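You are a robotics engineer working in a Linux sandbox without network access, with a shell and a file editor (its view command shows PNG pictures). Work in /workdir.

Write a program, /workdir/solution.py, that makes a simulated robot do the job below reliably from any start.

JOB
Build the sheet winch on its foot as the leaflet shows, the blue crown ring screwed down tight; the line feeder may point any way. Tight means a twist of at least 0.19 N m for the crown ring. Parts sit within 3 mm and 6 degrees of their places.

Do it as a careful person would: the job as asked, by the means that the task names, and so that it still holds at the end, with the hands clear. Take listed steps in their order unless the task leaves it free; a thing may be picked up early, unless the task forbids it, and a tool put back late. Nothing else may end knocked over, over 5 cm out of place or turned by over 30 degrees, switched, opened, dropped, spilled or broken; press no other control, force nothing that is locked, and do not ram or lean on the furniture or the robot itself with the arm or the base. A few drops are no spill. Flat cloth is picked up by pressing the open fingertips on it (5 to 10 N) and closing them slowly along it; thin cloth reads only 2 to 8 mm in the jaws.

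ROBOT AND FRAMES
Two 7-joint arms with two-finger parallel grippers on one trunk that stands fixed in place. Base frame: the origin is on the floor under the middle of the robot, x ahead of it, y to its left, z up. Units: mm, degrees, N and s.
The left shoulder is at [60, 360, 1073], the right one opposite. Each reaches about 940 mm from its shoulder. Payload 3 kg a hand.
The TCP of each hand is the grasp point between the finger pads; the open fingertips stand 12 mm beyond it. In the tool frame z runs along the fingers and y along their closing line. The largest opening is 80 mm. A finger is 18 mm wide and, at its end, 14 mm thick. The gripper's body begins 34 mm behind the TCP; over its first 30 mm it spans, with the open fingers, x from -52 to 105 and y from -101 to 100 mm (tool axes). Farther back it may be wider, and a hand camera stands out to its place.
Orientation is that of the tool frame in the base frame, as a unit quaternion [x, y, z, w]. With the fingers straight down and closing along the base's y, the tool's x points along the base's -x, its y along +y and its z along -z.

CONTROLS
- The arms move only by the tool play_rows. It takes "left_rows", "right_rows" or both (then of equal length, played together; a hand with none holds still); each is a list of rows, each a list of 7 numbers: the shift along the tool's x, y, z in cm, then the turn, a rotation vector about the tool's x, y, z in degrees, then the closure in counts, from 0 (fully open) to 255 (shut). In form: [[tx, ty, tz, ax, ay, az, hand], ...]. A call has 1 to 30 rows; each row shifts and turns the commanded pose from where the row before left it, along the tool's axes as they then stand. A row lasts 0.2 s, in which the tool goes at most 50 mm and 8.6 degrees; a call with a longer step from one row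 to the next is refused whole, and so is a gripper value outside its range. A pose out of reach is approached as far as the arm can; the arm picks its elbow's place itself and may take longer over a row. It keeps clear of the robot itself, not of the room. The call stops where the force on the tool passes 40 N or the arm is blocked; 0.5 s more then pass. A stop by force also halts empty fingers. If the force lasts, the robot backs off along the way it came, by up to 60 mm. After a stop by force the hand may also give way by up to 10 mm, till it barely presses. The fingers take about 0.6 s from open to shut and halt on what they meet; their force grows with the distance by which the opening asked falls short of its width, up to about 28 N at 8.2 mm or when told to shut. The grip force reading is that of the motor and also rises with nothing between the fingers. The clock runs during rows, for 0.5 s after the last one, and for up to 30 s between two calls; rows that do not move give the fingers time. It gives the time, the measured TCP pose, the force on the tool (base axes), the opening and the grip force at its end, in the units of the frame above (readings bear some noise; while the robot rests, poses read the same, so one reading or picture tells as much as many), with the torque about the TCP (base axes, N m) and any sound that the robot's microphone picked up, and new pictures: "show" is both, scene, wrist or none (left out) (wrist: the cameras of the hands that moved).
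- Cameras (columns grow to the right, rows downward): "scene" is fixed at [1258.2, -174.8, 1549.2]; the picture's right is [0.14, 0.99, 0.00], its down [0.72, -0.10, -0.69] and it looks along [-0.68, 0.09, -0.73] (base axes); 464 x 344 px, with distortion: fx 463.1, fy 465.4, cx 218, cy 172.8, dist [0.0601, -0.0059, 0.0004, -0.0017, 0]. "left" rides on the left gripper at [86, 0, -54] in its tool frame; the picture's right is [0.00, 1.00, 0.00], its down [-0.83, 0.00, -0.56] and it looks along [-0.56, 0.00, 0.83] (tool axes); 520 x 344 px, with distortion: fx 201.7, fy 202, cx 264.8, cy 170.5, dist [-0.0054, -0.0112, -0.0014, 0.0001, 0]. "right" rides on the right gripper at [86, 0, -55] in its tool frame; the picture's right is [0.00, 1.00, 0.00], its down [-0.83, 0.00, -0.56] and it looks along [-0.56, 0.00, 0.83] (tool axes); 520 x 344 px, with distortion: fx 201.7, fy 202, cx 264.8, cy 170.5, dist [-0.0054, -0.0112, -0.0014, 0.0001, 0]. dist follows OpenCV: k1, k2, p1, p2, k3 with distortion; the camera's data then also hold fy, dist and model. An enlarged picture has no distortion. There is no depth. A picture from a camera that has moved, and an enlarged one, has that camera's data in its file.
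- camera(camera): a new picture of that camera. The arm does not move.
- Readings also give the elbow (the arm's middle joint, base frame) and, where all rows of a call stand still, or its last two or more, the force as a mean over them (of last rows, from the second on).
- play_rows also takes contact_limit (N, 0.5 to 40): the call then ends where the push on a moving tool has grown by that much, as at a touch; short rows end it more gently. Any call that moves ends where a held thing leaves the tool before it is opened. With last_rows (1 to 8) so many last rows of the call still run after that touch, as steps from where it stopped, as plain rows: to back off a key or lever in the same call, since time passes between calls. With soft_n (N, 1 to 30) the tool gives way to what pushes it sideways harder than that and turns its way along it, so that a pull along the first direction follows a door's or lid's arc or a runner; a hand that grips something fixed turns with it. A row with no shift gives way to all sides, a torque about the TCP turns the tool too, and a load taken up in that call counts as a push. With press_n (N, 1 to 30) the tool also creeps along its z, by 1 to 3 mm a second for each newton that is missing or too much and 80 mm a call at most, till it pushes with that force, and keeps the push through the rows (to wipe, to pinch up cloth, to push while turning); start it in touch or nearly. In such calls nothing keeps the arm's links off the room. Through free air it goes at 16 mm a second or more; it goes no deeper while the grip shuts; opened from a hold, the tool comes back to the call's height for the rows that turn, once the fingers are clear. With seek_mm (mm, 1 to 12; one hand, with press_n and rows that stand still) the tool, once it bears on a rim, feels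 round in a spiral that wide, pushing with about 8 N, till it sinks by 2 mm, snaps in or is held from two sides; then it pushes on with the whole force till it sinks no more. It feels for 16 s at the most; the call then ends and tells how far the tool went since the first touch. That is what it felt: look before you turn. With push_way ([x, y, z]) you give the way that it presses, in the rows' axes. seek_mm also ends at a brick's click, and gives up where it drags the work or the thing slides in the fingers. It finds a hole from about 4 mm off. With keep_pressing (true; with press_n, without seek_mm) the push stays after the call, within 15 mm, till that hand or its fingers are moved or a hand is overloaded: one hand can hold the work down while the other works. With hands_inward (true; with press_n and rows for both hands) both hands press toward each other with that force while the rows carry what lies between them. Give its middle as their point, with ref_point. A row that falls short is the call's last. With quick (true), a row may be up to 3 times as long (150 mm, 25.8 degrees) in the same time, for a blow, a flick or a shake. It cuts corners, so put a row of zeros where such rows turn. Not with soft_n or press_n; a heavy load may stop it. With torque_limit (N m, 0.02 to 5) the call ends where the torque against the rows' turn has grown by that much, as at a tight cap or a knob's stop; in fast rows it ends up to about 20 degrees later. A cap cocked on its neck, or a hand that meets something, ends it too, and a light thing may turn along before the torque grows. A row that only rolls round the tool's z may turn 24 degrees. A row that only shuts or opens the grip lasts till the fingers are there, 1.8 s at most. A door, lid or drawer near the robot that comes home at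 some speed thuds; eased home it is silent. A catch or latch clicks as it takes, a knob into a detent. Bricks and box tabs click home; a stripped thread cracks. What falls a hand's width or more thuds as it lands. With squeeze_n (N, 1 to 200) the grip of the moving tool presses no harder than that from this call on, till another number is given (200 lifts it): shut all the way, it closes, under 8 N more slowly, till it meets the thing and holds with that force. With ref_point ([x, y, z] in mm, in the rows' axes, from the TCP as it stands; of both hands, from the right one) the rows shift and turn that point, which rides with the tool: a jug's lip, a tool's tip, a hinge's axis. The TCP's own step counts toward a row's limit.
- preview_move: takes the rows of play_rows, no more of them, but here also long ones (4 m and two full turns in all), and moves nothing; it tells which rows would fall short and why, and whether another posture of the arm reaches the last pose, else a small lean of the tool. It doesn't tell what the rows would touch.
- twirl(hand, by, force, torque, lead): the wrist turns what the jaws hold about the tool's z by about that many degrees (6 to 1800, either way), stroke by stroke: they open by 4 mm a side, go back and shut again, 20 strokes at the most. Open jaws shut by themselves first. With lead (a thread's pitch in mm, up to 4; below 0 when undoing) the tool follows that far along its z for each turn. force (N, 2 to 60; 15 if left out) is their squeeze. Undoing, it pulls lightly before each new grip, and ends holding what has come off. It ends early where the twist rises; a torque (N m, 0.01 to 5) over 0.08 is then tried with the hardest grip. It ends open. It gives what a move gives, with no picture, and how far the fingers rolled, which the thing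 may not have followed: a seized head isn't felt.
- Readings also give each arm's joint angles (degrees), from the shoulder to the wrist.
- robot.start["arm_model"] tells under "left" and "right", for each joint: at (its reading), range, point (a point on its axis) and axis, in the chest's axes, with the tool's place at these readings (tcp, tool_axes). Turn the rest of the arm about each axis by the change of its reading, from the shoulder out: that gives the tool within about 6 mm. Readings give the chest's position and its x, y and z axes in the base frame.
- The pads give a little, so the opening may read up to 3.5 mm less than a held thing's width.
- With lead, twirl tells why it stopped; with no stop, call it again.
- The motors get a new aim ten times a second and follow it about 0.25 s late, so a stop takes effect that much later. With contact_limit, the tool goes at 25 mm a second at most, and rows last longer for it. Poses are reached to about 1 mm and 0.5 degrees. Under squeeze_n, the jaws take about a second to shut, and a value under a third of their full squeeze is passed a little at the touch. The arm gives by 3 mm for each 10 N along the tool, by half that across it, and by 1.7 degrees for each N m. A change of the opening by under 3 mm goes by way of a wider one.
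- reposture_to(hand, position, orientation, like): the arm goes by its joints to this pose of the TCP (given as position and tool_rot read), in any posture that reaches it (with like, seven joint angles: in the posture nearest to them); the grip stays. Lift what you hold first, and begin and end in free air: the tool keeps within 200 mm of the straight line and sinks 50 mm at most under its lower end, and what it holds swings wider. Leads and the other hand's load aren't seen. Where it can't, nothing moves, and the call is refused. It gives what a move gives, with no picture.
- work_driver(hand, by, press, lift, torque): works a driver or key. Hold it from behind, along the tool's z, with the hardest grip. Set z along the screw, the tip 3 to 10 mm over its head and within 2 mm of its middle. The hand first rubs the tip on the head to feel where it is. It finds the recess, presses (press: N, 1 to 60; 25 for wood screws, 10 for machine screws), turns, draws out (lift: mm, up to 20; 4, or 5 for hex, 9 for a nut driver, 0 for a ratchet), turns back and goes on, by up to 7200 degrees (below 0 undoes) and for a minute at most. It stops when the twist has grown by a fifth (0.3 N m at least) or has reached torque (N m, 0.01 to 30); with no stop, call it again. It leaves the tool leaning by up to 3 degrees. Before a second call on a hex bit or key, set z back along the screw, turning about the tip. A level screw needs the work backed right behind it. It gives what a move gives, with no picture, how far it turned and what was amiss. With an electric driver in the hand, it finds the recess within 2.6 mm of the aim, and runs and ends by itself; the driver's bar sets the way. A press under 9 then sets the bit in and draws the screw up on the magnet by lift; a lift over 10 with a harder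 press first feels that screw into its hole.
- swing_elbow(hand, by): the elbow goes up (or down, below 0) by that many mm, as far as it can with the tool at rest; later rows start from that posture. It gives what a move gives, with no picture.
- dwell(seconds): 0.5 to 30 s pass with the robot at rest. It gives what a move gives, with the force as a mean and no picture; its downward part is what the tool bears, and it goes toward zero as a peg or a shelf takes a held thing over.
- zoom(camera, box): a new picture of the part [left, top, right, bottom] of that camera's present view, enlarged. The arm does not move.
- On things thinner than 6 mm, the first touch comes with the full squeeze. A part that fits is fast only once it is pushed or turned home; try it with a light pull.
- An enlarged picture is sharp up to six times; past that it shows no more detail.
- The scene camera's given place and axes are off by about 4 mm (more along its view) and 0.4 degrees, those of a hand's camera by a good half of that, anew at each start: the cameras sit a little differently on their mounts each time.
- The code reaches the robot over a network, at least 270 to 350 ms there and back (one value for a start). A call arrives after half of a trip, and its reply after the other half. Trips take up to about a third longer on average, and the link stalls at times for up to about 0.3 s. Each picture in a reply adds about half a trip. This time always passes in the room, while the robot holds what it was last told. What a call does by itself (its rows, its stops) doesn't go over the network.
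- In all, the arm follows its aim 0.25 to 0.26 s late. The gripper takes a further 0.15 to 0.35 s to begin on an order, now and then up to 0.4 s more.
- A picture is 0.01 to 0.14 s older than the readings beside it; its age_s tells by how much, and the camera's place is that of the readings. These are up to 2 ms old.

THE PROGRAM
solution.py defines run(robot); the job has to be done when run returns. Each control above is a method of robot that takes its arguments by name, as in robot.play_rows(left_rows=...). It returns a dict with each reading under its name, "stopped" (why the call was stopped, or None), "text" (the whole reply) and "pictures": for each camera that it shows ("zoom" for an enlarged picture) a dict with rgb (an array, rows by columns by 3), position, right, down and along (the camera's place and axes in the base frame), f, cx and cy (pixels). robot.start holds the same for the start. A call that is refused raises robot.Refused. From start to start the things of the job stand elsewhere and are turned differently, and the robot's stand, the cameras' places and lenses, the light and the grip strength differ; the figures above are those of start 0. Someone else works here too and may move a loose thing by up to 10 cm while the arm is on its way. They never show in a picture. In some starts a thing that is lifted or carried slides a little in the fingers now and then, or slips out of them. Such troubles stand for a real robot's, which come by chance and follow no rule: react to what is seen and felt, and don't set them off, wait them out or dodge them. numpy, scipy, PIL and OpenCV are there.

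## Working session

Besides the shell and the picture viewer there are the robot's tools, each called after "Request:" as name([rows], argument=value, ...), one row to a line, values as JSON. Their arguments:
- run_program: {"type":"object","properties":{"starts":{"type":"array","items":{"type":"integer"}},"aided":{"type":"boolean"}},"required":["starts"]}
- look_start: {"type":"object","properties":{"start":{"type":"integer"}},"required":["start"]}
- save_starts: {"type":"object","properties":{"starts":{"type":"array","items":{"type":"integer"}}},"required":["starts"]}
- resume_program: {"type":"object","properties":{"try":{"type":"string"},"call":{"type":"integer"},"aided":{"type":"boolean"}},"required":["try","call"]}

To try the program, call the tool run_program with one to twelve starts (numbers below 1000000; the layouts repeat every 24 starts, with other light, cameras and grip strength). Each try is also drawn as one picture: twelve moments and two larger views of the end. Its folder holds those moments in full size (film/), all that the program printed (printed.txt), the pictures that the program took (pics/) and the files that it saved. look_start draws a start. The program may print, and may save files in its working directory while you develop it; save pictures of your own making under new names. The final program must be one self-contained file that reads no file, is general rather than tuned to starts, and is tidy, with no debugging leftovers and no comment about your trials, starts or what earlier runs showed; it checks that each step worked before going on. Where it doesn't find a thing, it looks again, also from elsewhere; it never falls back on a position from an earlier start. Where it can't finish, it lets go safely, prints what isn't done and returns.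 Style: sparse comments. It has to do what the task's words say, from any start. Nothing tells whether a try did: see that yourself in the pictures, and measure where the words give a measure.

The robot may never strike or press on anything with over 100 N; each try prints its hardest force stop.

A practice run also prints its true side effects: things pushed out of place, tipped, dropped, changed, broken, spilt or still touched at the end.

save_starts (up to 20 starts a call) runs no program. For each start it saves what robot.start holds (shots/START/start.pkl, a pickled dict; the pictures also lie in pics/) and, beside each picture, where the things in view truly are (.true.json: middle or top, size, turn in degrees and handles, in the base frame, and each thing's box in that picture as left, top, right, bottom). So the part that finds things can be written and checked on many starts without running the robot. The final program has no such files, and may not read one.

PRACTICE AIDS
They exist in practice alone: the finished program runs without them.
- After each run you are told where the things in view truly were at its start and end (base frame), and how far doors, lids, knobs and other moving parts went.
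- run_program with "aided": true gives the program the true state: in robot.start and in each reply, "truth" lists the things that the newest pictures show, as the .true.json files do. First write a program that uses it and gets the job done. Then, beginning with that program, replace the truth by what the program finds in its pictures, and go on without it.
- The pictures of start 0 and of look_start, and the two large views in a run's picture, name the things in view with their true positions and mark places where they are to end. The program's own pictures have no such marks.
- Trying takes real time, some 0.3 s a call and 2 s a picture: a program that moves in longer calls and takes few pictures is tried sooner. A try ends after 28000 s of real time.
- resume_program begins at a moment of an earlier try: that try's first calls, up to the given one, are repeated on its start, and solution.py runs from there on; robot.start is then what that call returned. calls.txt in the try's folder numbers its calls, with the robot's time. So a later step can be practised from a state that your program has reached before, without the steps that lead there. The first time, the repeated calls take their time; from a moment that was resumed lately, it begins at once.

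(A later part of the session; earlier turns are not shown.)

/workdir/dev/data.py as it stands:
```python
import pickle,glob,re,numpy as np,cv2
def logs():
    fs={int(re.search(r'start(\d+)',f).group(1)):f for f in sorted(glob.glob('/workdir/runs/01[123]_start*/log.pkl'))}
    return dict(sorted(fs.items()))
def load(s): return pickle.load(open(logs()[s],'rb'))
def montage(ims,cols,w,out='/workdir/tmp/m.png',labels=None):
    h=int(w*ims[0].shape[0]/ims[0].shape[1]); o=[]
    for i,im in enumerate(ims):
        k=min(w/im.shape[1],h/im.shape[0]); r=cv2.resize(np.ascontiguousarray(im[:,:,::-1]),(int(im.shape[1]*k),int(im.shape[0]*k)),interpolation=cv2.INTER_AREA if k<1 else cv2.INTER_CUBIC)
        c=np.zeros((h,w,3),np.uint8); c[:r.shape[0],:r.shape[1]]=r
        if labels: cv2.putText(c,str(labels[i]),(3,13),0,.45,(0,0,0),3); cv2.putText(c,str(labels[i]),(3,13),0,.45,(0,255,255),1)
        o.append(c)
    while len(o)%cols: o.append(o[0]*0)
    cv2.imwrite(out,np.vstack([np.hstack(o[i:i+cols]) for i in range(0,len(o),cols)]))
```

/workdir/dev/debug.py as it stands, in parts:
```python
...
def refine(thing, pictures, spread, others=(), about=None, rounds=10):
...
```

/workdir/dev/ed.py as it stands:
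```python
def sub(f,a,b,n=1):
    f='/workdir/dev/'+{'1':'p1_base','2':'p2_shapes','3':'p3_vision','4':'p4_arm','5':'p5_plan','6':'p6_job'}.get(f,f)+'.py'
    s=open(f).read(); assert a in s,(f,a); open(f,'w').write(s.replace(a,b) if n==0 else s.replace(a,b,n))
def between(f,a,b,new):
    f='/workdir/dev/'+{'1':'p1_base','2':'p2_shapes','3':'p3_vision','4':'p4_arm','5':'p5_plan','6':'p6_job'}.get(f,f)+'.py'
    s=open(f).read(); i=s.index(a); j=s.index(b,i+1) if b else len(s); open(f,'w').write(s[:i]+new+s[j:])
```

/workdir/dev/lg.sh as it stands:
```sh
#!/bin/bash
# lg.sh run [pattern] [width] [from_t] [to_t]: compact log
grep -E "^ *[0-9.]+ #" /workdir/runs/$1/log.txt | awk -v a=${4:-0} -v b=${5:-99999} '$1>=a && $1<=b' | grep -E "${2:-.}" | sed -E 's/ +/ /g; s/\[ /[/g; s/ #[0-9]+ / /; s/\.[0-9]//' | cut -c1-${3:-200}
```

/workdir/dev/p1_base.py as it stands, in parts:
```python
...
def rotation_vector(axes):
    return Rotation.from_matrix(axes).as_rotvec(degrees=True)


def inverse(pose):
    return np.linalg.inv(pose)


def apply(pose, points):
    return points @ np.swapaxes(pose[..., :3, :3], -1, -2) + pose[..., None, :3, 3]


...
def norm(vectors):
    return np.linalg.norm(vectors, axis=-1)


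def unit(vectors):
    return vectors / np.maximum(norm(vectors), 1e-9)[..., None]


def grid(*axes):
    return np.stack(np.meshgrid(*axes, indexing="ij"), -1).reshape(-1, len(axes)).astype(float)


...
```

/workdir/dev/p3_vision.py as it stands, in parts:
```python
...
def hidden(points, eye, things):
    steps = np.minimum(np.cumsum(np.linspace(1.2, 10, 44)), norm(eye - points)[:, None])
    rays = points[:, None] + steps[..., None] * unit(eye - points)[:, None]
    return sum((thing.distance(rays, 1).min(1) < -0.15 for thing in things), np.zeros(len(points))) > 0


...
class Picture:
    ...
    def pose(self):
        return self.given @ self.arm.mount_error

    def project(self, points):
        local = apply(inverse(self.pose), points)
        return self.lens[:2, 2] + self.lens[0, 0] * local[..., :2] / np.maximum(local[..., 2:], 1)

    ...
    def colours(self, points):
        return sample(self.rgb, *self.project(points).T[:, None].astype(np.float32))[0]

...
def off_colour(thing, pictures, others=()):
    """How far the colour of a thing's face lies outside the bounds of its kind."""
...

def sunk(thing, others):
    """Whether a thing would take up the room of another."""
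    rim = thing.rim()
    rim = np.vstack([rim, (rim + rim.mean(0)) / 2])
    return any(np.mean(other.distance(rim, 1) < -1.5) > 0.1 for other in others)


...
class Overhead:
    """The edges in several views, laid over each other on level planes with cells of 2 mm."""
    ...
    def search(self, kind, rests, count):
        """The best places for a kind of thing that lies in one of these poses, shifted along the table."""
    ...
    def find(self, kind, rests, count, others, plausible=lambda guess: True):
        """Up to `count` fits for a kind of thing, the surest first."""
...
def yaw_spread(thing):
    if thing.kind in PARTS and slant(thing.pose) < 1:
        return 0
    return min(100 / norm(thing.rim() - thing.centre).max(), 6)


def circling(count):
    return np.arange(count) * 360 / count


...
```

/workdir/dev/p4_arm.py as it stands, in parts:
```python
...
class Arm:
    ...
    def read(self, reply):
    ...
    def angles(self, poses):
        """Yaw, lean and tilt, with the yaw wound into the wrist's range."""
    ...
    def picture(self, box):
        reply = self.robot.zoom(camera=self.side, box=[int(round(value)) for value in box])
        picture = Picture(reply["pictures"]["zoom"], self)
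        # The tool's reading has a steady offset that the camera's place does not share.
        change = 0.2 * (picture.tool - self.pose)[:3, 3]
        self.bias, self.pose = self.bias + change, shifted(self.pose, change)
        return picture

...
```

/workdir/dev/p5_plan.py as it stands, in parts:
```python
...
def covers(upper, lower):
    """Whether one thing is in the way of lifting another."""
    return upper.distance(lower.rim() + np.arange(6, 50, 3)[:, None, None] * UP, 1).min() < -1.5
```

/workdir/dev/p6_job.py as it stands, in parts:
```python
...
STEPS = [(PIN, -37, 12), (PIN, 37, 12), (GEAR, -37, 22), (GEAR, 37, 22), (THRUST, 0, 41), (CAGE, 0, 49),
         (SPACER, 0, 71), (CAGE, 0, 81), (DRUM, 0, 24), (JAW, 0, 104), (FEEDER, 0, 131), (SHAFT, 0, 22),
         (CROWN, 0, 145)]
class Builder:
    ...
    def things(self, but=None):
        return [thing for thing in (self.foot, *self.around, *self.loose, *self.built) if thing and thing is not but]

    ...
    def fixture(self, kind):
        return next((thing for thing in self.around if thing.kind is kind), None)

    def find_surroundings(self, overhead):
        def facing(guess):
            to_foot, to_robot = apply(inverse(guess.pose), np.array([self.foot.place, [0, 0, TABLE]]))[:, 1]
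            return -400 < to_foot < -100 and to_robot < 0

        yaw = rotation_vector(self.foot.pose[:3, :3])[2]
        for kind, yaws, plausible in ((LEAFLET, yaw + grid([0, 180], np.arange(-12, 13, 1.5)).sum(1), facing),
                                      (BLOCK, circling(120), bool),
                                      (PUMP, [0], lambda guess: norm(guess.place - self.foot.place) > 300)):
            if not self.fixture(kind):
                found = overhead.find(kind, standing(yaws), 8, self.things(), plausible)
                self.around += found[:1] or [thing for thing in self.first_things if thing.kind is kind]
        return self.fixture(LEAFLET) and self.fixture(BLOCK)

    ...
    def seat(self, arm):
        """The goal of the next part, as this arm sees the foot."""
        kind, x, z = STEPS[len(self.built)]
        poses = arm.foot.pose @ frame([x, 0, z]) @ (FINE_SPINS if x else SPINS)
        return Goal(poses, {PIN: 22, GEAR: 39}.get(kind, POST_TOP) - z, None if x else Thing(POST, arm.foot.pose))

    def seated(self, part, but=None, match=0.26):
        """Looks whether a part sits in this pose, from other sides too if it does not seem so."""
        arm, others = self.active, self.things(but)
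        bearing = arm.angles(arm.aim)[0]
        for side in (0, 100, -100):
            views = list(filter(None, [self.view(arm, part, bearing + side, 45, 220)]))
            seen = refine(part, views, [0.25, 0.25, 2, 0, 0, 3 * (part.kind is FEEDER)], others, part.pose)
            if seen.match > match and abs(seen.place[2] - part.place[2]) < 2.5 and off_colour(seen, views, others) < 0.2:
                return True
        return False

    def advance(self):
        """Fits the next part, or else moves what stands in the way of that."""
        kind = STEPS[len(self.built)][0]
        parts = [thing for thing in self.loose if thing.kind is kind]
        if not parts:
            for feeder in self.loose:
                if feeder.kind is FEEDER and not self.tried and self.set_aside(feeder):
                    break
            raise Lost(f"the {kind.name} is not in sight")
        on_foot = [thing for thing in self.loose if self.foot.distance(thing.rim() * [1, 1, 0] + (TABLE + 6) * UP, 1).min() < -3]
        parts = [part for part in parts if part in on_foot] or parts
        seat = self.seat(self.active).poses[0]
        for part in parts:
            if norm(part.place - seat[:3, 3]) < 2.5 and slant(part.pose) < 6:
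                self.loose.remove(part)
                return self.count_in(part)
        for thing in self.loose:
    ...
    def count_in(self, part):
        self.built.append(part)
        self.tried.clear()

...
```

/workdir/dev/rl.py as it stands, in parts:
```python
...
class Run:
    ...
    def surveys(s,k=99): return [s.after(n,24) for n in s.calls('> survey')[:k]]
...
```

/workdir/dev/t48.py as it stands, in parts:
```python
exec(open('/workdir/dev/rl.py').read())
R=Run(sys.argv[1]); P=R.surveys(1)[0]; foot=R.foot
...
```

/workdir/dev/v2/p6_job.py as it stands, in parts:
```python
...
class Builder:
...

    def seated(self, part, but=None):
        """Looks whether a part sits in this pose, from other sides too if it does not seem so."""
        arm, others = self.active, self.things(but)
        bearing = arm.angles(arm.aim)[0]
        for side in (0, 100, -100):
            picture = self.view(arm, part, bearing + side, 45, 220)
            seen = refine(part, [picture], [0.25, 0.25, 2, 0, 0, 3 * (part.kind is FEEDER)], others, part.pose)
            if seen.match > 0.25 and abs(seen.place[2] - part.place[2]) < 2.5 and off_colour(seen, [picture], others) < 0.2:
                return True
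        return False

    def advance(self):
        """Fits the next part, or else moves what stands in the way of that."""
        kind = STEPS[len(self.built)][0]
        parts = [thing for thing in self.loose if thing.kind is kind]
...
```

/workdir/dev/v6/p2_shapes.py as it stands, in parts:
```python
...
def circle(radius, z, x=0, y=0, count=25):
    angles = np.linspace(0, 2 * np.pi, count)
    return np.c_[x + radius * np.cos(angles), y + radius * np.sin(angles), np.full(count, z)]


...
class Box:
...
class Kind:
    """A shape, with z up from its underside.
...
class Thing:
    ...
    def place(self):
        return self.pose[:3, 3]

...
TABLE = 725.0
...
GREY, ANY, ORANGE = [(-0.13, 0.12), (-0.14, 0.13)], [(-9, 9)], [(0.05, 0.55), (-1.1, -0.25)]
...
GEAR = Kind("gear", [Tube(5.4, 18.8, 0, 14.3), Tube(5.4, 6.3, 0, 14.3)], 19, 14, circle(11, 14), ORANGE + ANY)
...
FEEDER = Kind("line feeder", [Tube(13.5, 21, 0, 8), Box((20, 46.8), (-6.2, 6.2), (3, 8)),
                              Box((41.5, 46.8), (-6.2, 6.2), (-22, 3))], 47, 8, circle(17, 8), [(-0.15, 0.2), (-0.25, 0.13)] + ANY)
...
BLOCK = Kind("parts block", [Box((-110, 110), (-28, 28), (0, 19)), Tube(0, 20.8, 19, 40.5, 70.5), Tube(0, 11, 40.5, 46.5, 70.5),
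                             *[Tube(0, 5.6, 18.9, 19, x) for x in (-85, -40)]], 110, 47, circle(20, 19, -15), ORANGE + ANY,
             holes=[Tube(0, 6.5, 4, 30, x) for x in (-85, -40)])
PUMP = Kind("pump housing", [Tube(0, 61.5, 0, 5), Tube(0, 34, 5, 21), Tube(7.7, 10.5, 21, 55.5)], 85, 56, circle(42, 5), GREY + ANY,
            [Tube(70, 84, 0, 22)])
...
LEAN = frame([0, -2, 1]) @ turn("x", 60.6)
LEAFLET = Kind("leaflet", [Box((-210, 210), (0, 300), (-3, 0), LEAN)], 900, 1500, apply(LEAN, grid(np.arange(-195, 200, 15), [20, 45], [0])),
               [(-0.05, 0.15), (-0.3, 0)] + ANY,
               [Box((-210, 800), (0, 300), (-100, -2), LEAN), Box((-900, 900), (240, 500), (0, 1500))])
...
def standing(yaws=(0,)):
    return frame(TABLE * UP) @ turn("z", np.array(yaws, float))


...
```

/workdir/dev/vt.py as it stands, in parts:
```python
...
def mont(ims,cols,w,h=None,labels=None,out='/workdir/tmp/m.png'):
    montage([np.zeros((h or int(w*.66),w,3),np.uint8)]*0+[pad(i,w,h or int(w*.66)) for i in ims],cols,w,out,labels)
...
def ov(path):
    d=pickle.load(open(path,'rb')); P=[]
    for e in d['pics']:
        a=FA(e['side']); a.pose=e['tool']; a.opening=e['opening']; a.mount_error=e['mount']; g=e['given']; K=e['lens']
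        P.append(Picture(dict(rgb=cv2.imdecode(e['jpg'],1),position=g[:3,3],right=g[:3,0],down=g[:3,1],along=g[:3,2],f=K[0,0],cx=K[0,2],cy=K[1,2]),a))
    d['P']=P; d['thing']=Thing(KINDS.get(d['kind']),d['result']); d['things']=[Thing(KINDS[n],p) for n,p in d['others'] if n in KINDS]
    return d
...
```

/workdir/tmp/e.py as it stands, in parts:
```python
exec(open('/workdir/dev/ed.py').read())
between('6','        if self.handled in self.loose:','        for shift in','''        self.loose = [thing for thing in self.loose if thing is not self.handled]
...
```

View /workdir/tmp/m.png

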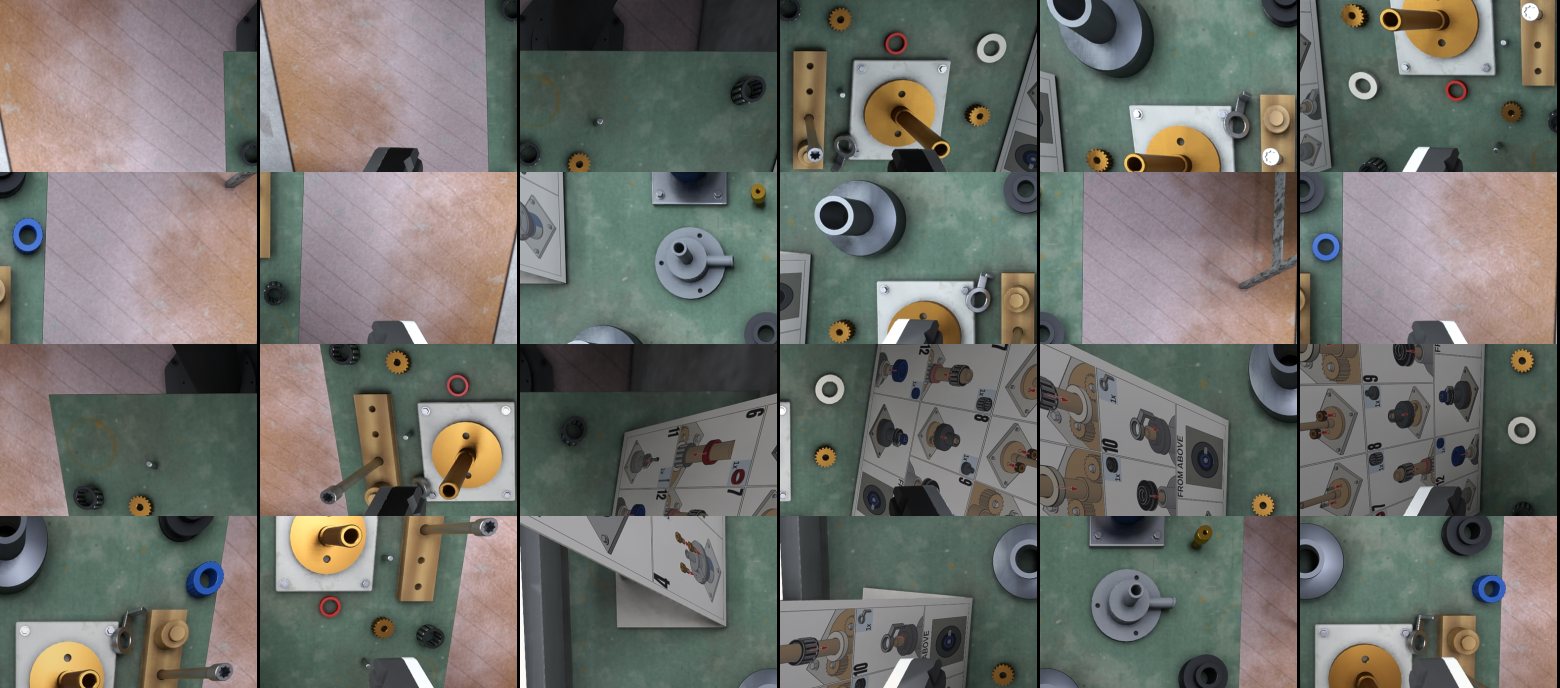

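```bash
cd /workdir && cat > dev/t49.py <<'E'
exec(open('/workdir/dev/rl.py').read())
ims=[]
for name in ('027_start86','027_start82'):
    R=Run(name); P=R.surveys(1)[0]; foot=R.foot
    O=Overhead(P,foot.place,540)
    yaw=rotation_vector(foot.pose[:3,:3])[2]
    def facing(guess):
        to_foot, to_robot = apply(inverse(guess.pose), np.array([foot.place, [0, 0, TABLE]]))[:, 1]
        return -400 < to_foot < -100 and to_robot < 0
    L=O.find(LEAFLET,standing(yaw + grid([0, 180], np.arange(-12, 13, 1.5)).sum(1)),8,[foot],facing)[0]
    print(L.place,L.match)
    acc=np.zeros((640,880,3)); w=np.zeros((640,880,1))
    g=grid(np.arange(310,-10,-.5),np.arange(-220,220,.5)); pts=apply(L.pose@LEAN,np.c_[g[:,1],g[:,0],0*g[:,0]])
    for p in P:
        ok=p.covers(pts).reshape(640,880,1); uv=p.project(pts).reshape(640,880,2).astype(np.float32)
        e=unit(p.pose[:3,3]-L.place)@(L.pose@LEAN)[:3,2]
        if e<0.3: continue
        acc+=ok*cv2.remap(p.rgb,uv[...,0],uv[...,1],1)*e**6; w+=ok*e**6
    im=(acc/np.maximum(w,1e-9)); ims.append(im.astype(np.uint8))
    gr=im.mean(2)
    for ax,off,sg in ((0,-220,1),(1,310,-1)):
        part=gr[300:600] if ax==0 else gr[:,60:820]
        d=np.median(cv2.GaussianBlur(part,(0,0),3)-cv2.GaussianBlur(part,(0,0),.8),axis=ax)
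        print([(off+sg*i/2,round(d[i],1)) for i in range(2,len(d)-2) if d[i]==d[i-2:i+3].max() and d[i]>1.5])
mont(ims,2,780,570)
E
python dev/t49.py | sed 's/np.float64//g'
```

```text
[661.95 324.91 725.  ] 0.7569030023390247
[(-211.0, (10.1)), (-201.0, (7.3)), (-121.0, (10.2)), (-40.5, (9.4)), (40.5, (8.3)), (80.0, (12.1)), (102.5, (7.1)), (119.5, (3.8)), (121.0, (3.6)), (178.0, (11.3)), (200.0, (15.8)), (211.0, (9.9))]
[(201.5, (8.9)), (188.5, (7.5)), (186.5, (8.4)), (100.5, (4.1)), (98.5, (3.3)), (11.0, (8.1)), (3.0, (18.0))]
[976.36  23.37 725.  ] 0.7520748383817617
[(-211.0, (14.6)), (-201.0, (14.5)), (-120.5, (10.9)), (-41.0, (11.9)), (80.5, (11.4)), (103.0, (13.8)), (178.0, (9.1)), (200.0, (9.9)), (211.5, (6.0))]
[(100.0, (5.1)), (98.5, (4.5)), (11.5, (11.9)), (3.0, (20.9))]
```

View /workdir/tmp/m.png

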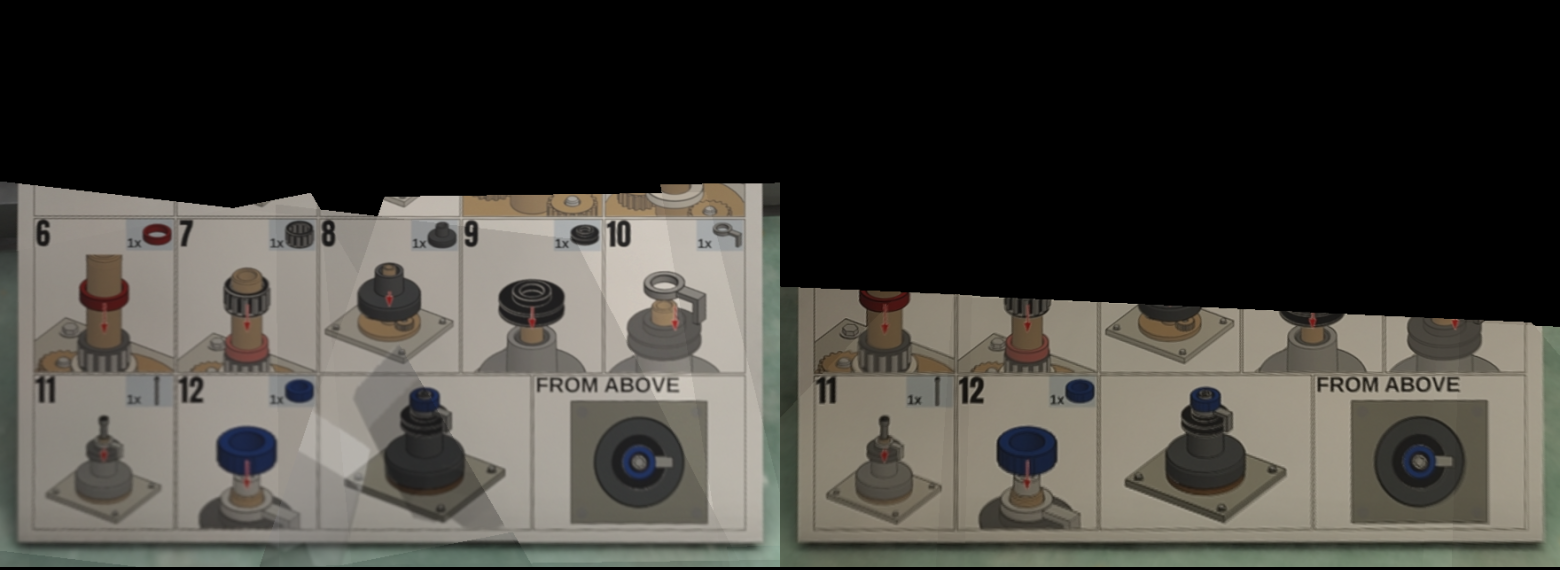

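```bash
cd /workdir && mkdir -p dev/v7 && cp dev/p*.py dev/v7/ && python - <<'E'
exec(open('/workdir/dev/ed.py').read())
sub('2','''LEAFLET = Kind("leaflet", [Box((-210, 210), (0, 300), (-3, 0), LEAN)], 900, 1500, apply(LEAN, grid(np.arange(-195, 200, 15), [20, 45], [0])),
               [(-0.05, 0.15), (-0.3, 0)] + ANY,''','''# The second box of the leaflet is its dark picture of the winch from above.
LEAFLET = Kind("leaflet", [Box((-210, 210), (0, 300), (-3, 0), LEAN), Box((102, 179), (15, 83.5), (-0.1, 0), LEAN)], 900, 1500,
               apply(LEAN, grid(np.arange(-195, 200, 15), [20, 45], [0])), [(-0.05, 0.15), (-0.3, 0)] + ANY,''')
E
cat > dev/t48.py <<'E'
exec(open('/workdir/dev/rl.py').read())
import glob
for name in sys.argv[1:]:
    R=Run(name); P=R.surveys(1)[0]; foot=R.foot
    O=Overhead(P,foot.place,540)
    yaw=rotation_vector(foot.pose[:3,:3])[2]
    def facing(guess):
        to_foot, to_robot = apply(inverse(guess.pose), np.array([foot.place, [0, 0, TABLE]]))[:, 1]
        return -400 < to_foot < -100 and to_robot < 0
    G=O.search(LEAFLET,standing(yaw + grid([0, 180], np.arange(-12, 13, 1.5)).sum(1)),80)
    G=[g for g in G if facing(g)]
    F=[refine(g,P,[2,2,0,0,0,yaw_spread(g)],[foot],rounds=6) for g in G[:8]]
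    b=max(F,key=lambda f:f.match)
    far=[(round(g.match,2),round(f.match,2)) for g,f in zip(G,F) if norm(f.place-b.place)>12]
    print(name,b.place[:2].round(),'rank',F.index(b),'search %.2f fit %.2f off %.2f'%(G[F.index(b)].match,b.match,off_colour(b,P,[foot])),'others',np.max(far,0) if far else '',flush=True)
E
time python dev/t48.py $(cd runs; ls -d 027_* 025_*)
```

```text
Traceback (most recent call last):
  File "/workdir/dev/t48.py", line 4, in <module>
    R=Run(name); P=R.surveys(1)[0]; foot=R.foot
  File "<string>", line 16, in __init__
FileNotFoundError: [Errno 2] No such file or directory: '/workdir/runs/025_start39/calls.txt'

real	0m0.463s
user	0m0.473s
sys	0m0.045s
```

```bash
cd /workdir && time python dev/t48.py $(cd runs; ls -d 027_* 026_* 024_*) 2>&1; df -h /workdir | tail -1; du -sh runs
```

```text
024_start24 [532. 260.] rank 0 search 0.33 fit 0.60 off 0.00 others [0.19 0.35]
024_start25 [622. 259.] rank 0 search 0.39 fit 0.61 off 0.00 others [0.21 0.35]
024_start26 [657. 278.] rank 0 search 0.32 fit 0.59 off 0.00 others [0.2  0.33]
024_start27 [625. 258.] rank 0 search 0.37 fit 0.65 off 0.00 others [0.21 0.36]
024_start28 [673. 271.] rank 0 search 0.37 fit 0.64 off 0.00 others [0.19 0.36]
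024_start29 [967.  44.] rank 0 search 0.31 fit 0.68 off 0.02 others [0.2  0.39]
024_start30 [599. 343.] rank 0 search 0.32 fit 0.56 off 0.00 others [0.18 0.35]
024_start31 [564. 360.] rank 0 search 0.30 fit 0.61 off 0.00 others [0.15 0.37]
024_start32 [609. 269.] rank 0 search 0.35 fit 0.66 off 0.00 others [0.21 0.36]
024_start33 [540. 273.] rank 0 search 0.30 fit 0.56 off 0.00 others [0.18 0.38]
024_start34 [976.  24.] rank 0 search 0.27 fit 0.62 off 0.00 others [0.16 0.33]
024_start35 [692. 222.] rank 0 search 0.32 fit 0.56 off 0.00 others [0.18 0.31]
026_start39 [927.  65.] rank 0 search 0.31 fit 0.57 off 0.00 others [0.17 0.34]
026_start42 [ 959. -104.] rank 0 search 0.26 fit 0.60 off 0.00 others [0.16 0.31]
026_start48 [532. 261.] rank 0 search 0.30 fit 0.56 off 0.00 others [0.18 0.38]
026_start49 [621. 259.] rank 0 search 0.33 fit 0.62 off 0.00 others [0.21 0.38]
026_start50 [656. 278.] rank 0 search 0.37 fit 0.65 off 0.00 others [0.21 0.35]
026_start53 [965.  45.] rank 0 search 0.28 fit 0.58 off 0.00 others [0.19 0.35]
026_start55 [564. 360.] rank 0 search 0.26 fit 0.55 off 0.00 others [0.16 0.36]
026_start58 [977.  23.] rank 0 search 0.31 fit 0.62 off 0.00 others [0.18 0.35]
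026_start59 [692. 221.] rank 0 search 0.32 fit 0.55 off 0.00 others [0.19 0.31]
027_start72 [533. 259.] rank 0 search 0.34 fit 0.58 off 0.00 others [0.19 0.32]
027_start75 [625. 255.] rank 0 search 0.36 fit 0.60 off 0.00 others [0.19 0.32]
027_start77 [969.  46.] rank 0 search 0.29 fit 0.57 off 0.00 others [0.2  0.37]
027_start78 [599. 344.] rank 0 search 0.32 fit 0.60 off 0.00 others [0.19 0.32]
027_start81 [540. 273.] rank 0 search 0.28 fit 0.53 off 0.00 others [0.17 0.36]
027_start82 [976.  23.] rank 0 search 0.26 fit 0.59 off 0.00 others [0.18 0.32]
027_start83 [693. 221.] rank 0 search 0.32 fit 0.53 off 0.00 others [0.17 0.3 ]
027_start85 [500. 273.] rank 0 search 0.28 fit 0.57 off 0.00 others [0.19 0.33]
027_start86 [662. 325.] rank 0 search 0.32 fit 0.73 off 0.00 others [0.18 0.37]
027_start88 [654. 325.] rank 0 search 0.35 fit 0.71 off 0.00 others [0.2  0.35]
027_start89 [597. 272.] rank 0 search 0.32 fit 0.57 off 0.00 others [0.18 0.33]
027_start91 [574. 386.] rank 0 search 0.31 fit 0.66 off 0.00 others [0.19 0.4 ]
/dev/vda        252G  6.9G   75G   9% /
5.4G	runs
real	0m47.477s
user	0m58.090s
sys	0m2.255s
```

```bash
cd /workdir && python - <<'E'
exec(open('/workdir/dev/ed.py').read())
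sub('3','''def sunk(thing, others):''','''def shows_teeth(gear, picture, others):
    """Whether light and shade alternate round a gear's side, as they do on its 18 teeth."""
    points = apply(gear.pose, np.vstack([circle(19, z, count=145)[1:] for z in (6, 9, 12)]))
    eye = picture.pose[:3, 3]
    shown = picture.covers(points) & ~hidden(points + 2 * unit(eye - points), eye, [gear, picture.hand, *others])
    tone = np.where(shown, np.log(picture.colours(points).sum(1) + 30.0), np.nan).reshape(3, -1)
    ripple = np.abs(2 * tone - np.roll(tone, 4, 1) - np.roll(tone, -4, 1))
    return np.sum(ripple > 0.16) > max(np.sum(ripple <= 0.16), 20)


def sunk(thing, others):''')
between('6','    def seated(self, part','    def advance(self)','''    def seated(self, part, but=None):
        """Looks whether a part sits in this pose, from other sides too if it does not seem so."""
        arm, others = self.active, self.things(but)
        bearing = arm.angles(arm.aim)[0]
        for side in (0, 100, -100):
            for view in filter(None, [self.view(arm, part, bearing + side, 45, 220)]):
                seen = refine(part, [view], [0.25, 0.25, 2, 0, 0, 3 * (part.kind is FEEDER)], others, part.pose)
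                # The top of a bare pin and the rim of the flange can pass for the circles of a gear.
                there = seen.match > 0.24 and shows_teeth(seen, view, others) if part.kind is GEAR else seen.match > 0.32
                if there and abs(seen.place[2] - part.place[2]) < 2.5 and off_colour(seen, [view], others) < 0.2:
                    return True
        return False

''')
sub('6','''            kind = STEPS[len(self.built)][0]
            if self.tried and kind is not FEEDER and norm((self.active.pose[:3, 3] - self.foot.place)[:2]) < 200:
                part = Thing(kind, self.seat(self.active).poses[0])
                if self.seated(part, match=0.4):
                    self.count_in(part)
''','''            kind = STEPS[len(self.built)][0]
            astray = self.tried and kind is not FEEDER and self.handled.kind is kind and self.handled not in self.loose
            if astray and norm((self.active.pose[:3, 3] - self.foot.place)[:2]) < 200:
                part = Thing(kind, self.seat(self.active).poses[0])
                if self.seated(part):
                    self.count_in(part)
''')
sub('6','''        for kind, yaws, plausible in ((LEAFLET, yaw + grid([0, 180], np.arange(-12, 13, 1.5)).sum(1), facing),
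                                      (BLOCK, circling(120), bool),
                                      (PUMP, [0], lambda guess: norm(guess.place - self.foot.place) > 300)):
            if not self.fixture(kind):
                found = overhead.find(kind, standing(yaws), 8, self.things(), plausible)
''','''        for kind, yaws, match, plausible in ((LEAFLET, yaw + grid([0, 180], np.arange(-12, 13, 1.5)).sum(1), 0.4, facing),
                                             (BLOCK, circling(120), 0.3, bool),
                                             (PUMP, [0], 0.2, lambda guess: norm(guess.place - self.foot.place) > 300)):
            if not self.fixture(kind):
                found = [fit for fit in overhead.find(kind, standing(yaws), 8, self.things(), plausible) if fit.match > match]
''')
E
cat > dev/t46.py <<'E'
exec(open('/workdir/dev/vt.py').read())
rows=pickle.load(open('/workdir/tmp/gearrows.pkl','rb'))
R={True:[],False:[]}
for r,n,rec,m in rows:
    d=ov('/workdir/runs/%s/ov%03d.pkl'%(r,n))
    R[rec].append(bool(shows_teeth(d['thing'],d['P'][0],d['things'])))
for k,v in R.items(): print('empty' if k else 'seated',len(v),sum(v))
E
python dev/t46.py; grep -l "passe\|40 N" runs/02[5-7]*/log.txt; for f in runs/02[5-7]*/log.txt; do grep -H "STOP" $f | grep -v "changed by as much\|twist at\|held thing left" | cut -c1-330; done | head -20;  bash dev/lg.sh 027_start89 . 230 | grep -A14 "> lower" | tail -n 40 | head -24
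```

```text
empty 18 0
seated 59 59
runs/026_start42/log.txt
runs/027_start89/log.txt
runs/025_start42/log.txt: 203.9 #118     · play_ l {'press_n': 9, 'seek_mm': 4, 'push_way': [-0.34377010100646327, 0.005099841042616404, 0.9390399934376308]} p [746.1, -51.1, 764.1] F [0.6, 1.0, 0.7] o 8.6 STOP stopped in row 3 (left hand): it sank an the left tool went since the first touch: [-0.1, 0.6, -8.2] | stopped in row 3
runs/025_start42/log.txt: 251.1 #141     · play_ l {'press_n': 9, 'seek_mm': 4, 'push_way': [-0.7547850538127935, -0.01403142471158686, 0.6558221112934366]} p [750.7, 35.0, 766.9] F [1.0, -0.1, 0.0] o 7.9 STOP stopped in row 3 (left hand): it sank an the left tool went since the first touch: [-1.2, 0.6, 0.0] | stopped in row 3 (
runs/025_start53/log.txt: 219.2 #116     · play_ l {'press_n': 9, 'seek_mm': 4, 'push_way': [-0.17250006494505646, -0.028571828233314618, 0.9845950326024183]} p [752.3, 29.9, 762.9] F [1.1, -0.4, 1.2] o 8.9 STOP stopped in row 3 (left hand): it sank an the left tool went since the first touch: [-0.9, 0.4, 0.0] | stopped in row 3
runs/026_start39/log.txt: 737.4 #398     · play_ l {'press_n': 9, 'seek_mm': 4, 'push_way': [-0.1958278534123643, -0.01792409583806257, 0.9804744660705315]} p [748.3, -10.5, 840.1] F [1.3, -1.4, 0.5] o 39.4 STOP stopped in row 3 (left hand): it sank an the left tool went since the first touch: [-1.0, 0.0, -0.2] | stopped in row 
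runs/026_start42/log.txt: 290.7 #169     · play_ l {'press_n': 9, 'seek_mm': 4, 'push_way': [-0.7679485755511728, -0.02531997690542742, 0.6400108468443588]} p [750.2, 33.7, 767.6] F [0.2, 0.3, 0.3] o 7.8 STOP stopped in row 3 (left hand): it sank an the left tool went since the first touch: [-1.4, 0.3, -0.2] | stopped in row 3 (
runs/026_start42/log.txt: 641.7 #368     · play_ l {'press_n': 9, 'seek_mm': 4, 'push_way': [-0.20047959808920437, -0.009212121696765656, 0.9796545654279546]} p [748.1, -8.7, 840.1] F [0.1, 0.2, -0.1] o 38.8 STOP stopped in row 3 (left hand): the force  the left tool went since the first touch: [-0.9, 0.8, -50.2] | stops so far:
runs/026_start53/log.txt: 218.0 #116     · play_ l {'press_n': 9, 'seek_mm': 4, 'push_way': [-0.18052473984880651, 0.009410617127003362, 0.9835254234577823]} p [753.2, 30.7, 762.9] F [0.7, 1.3, 0.5] o 8.9 STOP stopped in row 3 (left hand): it sank an the left tool went since the first touch: [-0.3, 0.3, -8.1] | stopped in row 3 
runs/027_start72/log.txt: 143.0 #85      · play_ r {'press_n': 9, 'seek_mm': 4, 'push_way': [-0.35743367093093453, 0.0018379831838553767, 0.9339367177184181]} p [567.4, 53.5, 764.2] F [-0.8, 0.4, -0.2] o 8.7 STOP stopped in row 3 (right hand): it sank a the right tool went since the first touch: [-0.8, -1.6, 0.1] | stopped in ro
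runs/027_start75/log.txt: 164.6 #93      · play_ r {'press_n': 9, 'seek_mm': 4, 'push_way': [-0.351204121274892, -0.006046349346628371, 0.9362793957249672]} p [568.7, 55.4, 764.7] F [0.3, -0.2, 0.4] o 8.6 STOP stopped in row 3 (right hand): it sank a the right tool went since the first touch: [-0.4, -0.3, -8.0] | stopped in row 
runs/027_start77/log.txt: 150.7 #85      · play_ r {'press_n': 9, 'seek_mm': 4, 'push_way': [-0.18429821282583794, 0.017082194820173195, 0.9827219176192864]} p [753.2, -51.6, 763.2] F [0.9, 0.1, -0.5] o 9.1 STOP stopped in row 3 (right hand): it sank a the right tool went since the first touch: [-1.2, -1.2, -0.1] | stopped in ro
runs/027_start77/log.txt: 194.4 #109     · play_ l {'press_n': 9, 'seek_mm': 4, 'push_way': [-0.7703927280946252, -0.006266607860962503, 0.6375388412676032]} p [751.1, 34.6, 765.5] F [0.1, 0.3, -0.1] o 8.3 STOP stopped in row 3 (left hand): it sank an the left tool went since the first touch: [-0.5, 0.6, -8.3] | stopped in row 3
runs/027_start77/log.txt: 456.0 #247     · play_ l {'press_n': 5, 'seek_mm': 4, 'push_way': [-0.18941265177712488, -0.006240087361223036, 0.9818777462884481]} p [749.0, -10.4, 840.2] F [-0.9, -0.7, 2.7] o 39.1 STOP stopped in row 3 (left hand): it sank an the left tool went since the first touch: [-0.3, 1.0, 0.1] | stopped in ro
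runs/027_start78/log.txt: 148.2 #86      · play_ l {'press_n': 9, 'seek_mm': 4, 'push_way': [-0.34991544363108634, -0.009930875668155231, 0.9367286480176227]} p [566.9, 144.8, 764.0] F [0.0, 0.7, 0.9] o 8.5 STOP stopped in row 3 (left hand): it sank an the left tool went since the first touch: [-2.1, -1.1, -0.6] | stopped in row
runs/027_start78/log.txt: 396.2 #222     · play_ l {'press_n': 5, 'seek_mm': 4, 'push_way': [-0.18495037872808903, 0.01502124913335106, 0.9826330543406376]} p [609.7, 149.5, 840.3] F [-0.7, -0.3, 0.4] o 39.3 STOP stopped in row 3 (left hand): it sank an the left tool went since the first touch: [-0.8, 0.0, -49.1] | stopped in ro
runs/027_start78/log.txt: 742.0 #414     · play_ r {'press_n': 9, 'seek_mm': 4, 'push_way': [0.5342887718950499, 0.022612579874323385, 0.8449995144722312]} p [607.7, 147.2, 873.8] F [-1.0, -0.4, 1.5] o 41.0 STOP stopped in row 3 (right hand): it sank a the right tool went since the first touch: [-0.8, -1.1, -12.5] | stopped in r
runs/027_start78/log.txt: 918.2 #468    · twirl r {'hand': 'right', 'lead': np.float64(1.5), 'by': 1400} p [610.3, 150.8, 882.8] F [0.0, 0.2, 0.1] o 72.1 STOP it turns too hard, or the strokes slip,  fingers rolled: 1103.0 | strokes: 9 | stopped: it turns too hard, or the strokes slip, at about 1.08 N m
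runs/027_start81/log.txt: 909.6 #471    · twirl r {'hand': 'right', 'lead': np.float64(1.5), 'by': 1400} p [609.8, 50.4, 881.2] F [-0.5, 0.3, -1.0] o 72.2 STOP it turns too hard, or the strokes slip,  fingers rolled: 1056.0 | strokes: 8 | stopped: it turns too hard, or the strokes slip, at about 0.87 N m
runs/027_start82/log.txt: 158.0 #86      · play_ l {'press_n': 9, 'seek_mm': 4, 'push_way': [-0.35106023629208116, 0.007371385512669082, 0.9363238612628496]} p [745.4, -51.2, 762.2] F [-2.2, 1.1, 1.5] o 9.4 STOP stopped in row 3 (left hand): it sank an the left tool went since the first touch: [0.4, 0.9, -1.6] | stopped in row 3
runs/027_start82/log.txt: 208.6 #110     · play_ r {'press_n': 9, 'seek_mm': 4, 'push_way': [-0.3541056994321171, -0.02191920020322971, 0.9349485024813626]} p [745.3, 30.1, 764.2] F [1.8, -0.1, -0.3] o 9.0 STOP stopped in row 3 (right hand): it sank a the right tool went since the first touch: [-1.5, -1.0, -0.5] | stopped in row
runs/027_start82/log.txt: 644.2 #362     · play_ l {'press_n': 5, 'seek_mm': 4, 'push_way': [-0.1884563220979406, -0.015240097089808065, 0.9819633160673625]} p [749.9, -11.1, 840.4] F [0.0, -0.2, 0.6] o 39.5 STOP stopped in row 3 (left hand): it sank an the left tool went since the first touch: [-0.3, 0.0, -49.2] | stopped in ro
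 716 < insert [609.6 51.3 856. ][-144. 0. -180.] cpu0
 716 > seated line feeder@[609.6 51.3 856. ] tilt0 m0.00 
 720 fingers 80 -> 80.0 [608.7 51.3 982.5][-150. -0. 12.] F [-0.2 -0.3 0.3]
 720 ~ ov066 line feeder@[609.5 50.5 857.8] tilt0 m0.51 moved [-0. -0.8 1.8]
 720 < seated True cpu0
 720 > count_in line feeder@[609.6 51.3 856. ] tilt0 m0.00 
 720 > advance 
 720 > take drive shaft@[668.9 -99.3 729. ] tilt0 m0.45, pick(right w21 play10 [667.8 -99.8 870.4][-156. 0. 10.] c1) 
--
 739 > lower right, [609.6 51.3 747. ][-156. 0. 180.], 126.20, 0.00 
 741 creep to [606.7 49.9 1021.8] err [1.1 -0.5 -1.4] [-0.3 0.1 0.1] lag [0.5 -1.2 0.8] F [1. 0.2 -1.6]
 742 creep to [606.7 49.9 1015.8] err [-1.3 -0.2 -0.8] [0.2 -0.1 0.1] lag [-0.8 -1.4 -0. ] F [-0.3 0.3 -2.3]
 749 · play_ r {'contact_limit': 8} p [609.2, 49.2, 887.9] F [0.0, -0.8, -1.5] o 20.1 STOP stopped in row 30 (right hand): the forc stopped in row 30 (right hand): the force on the tool changed by as much as was asked; the command
 749 creep to [606.7 49.9 881.6] err [1.9 0.1 5.9] [0. 0.3 0.1] lag [0. 0. 0.] F [0. -0.8 -1.5]
 749 < lower True cpu0
 750 fingers 30.1 -> 30.6 [609.1 50.8 887.8][-155. 1. 10.] F [-0.5 -0.3 -0.5]
 752 < insert [609.6 51.3 747. ][-156. 0. 180.] cpu0
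 752 > seated drive shaft@[609.6 51.3 747. ] tilt0 m0.00 
 757 fingers 80 -> 80.0 [673.7 51.1 934.1][180. 0. -12.] F [-0.2 0. 0.2]
 757 ~ ov070 drive shaft@[609.2 51. 747. ] tilt0 m0.57 moved [-0.3 -0.4 0. ]
 757 < seated True cpu0
 757 > count_in drive shaft@[609.6 51.3 747. ] tilt0 m0.00 
 757 > advance 
 757 > take crown ring@[872.6 -135.2 725. ] tilt0 m0.60, pick(right w48 play10 [869.6 -135.5 743.7][-174. 0. 25.] c3) 
```

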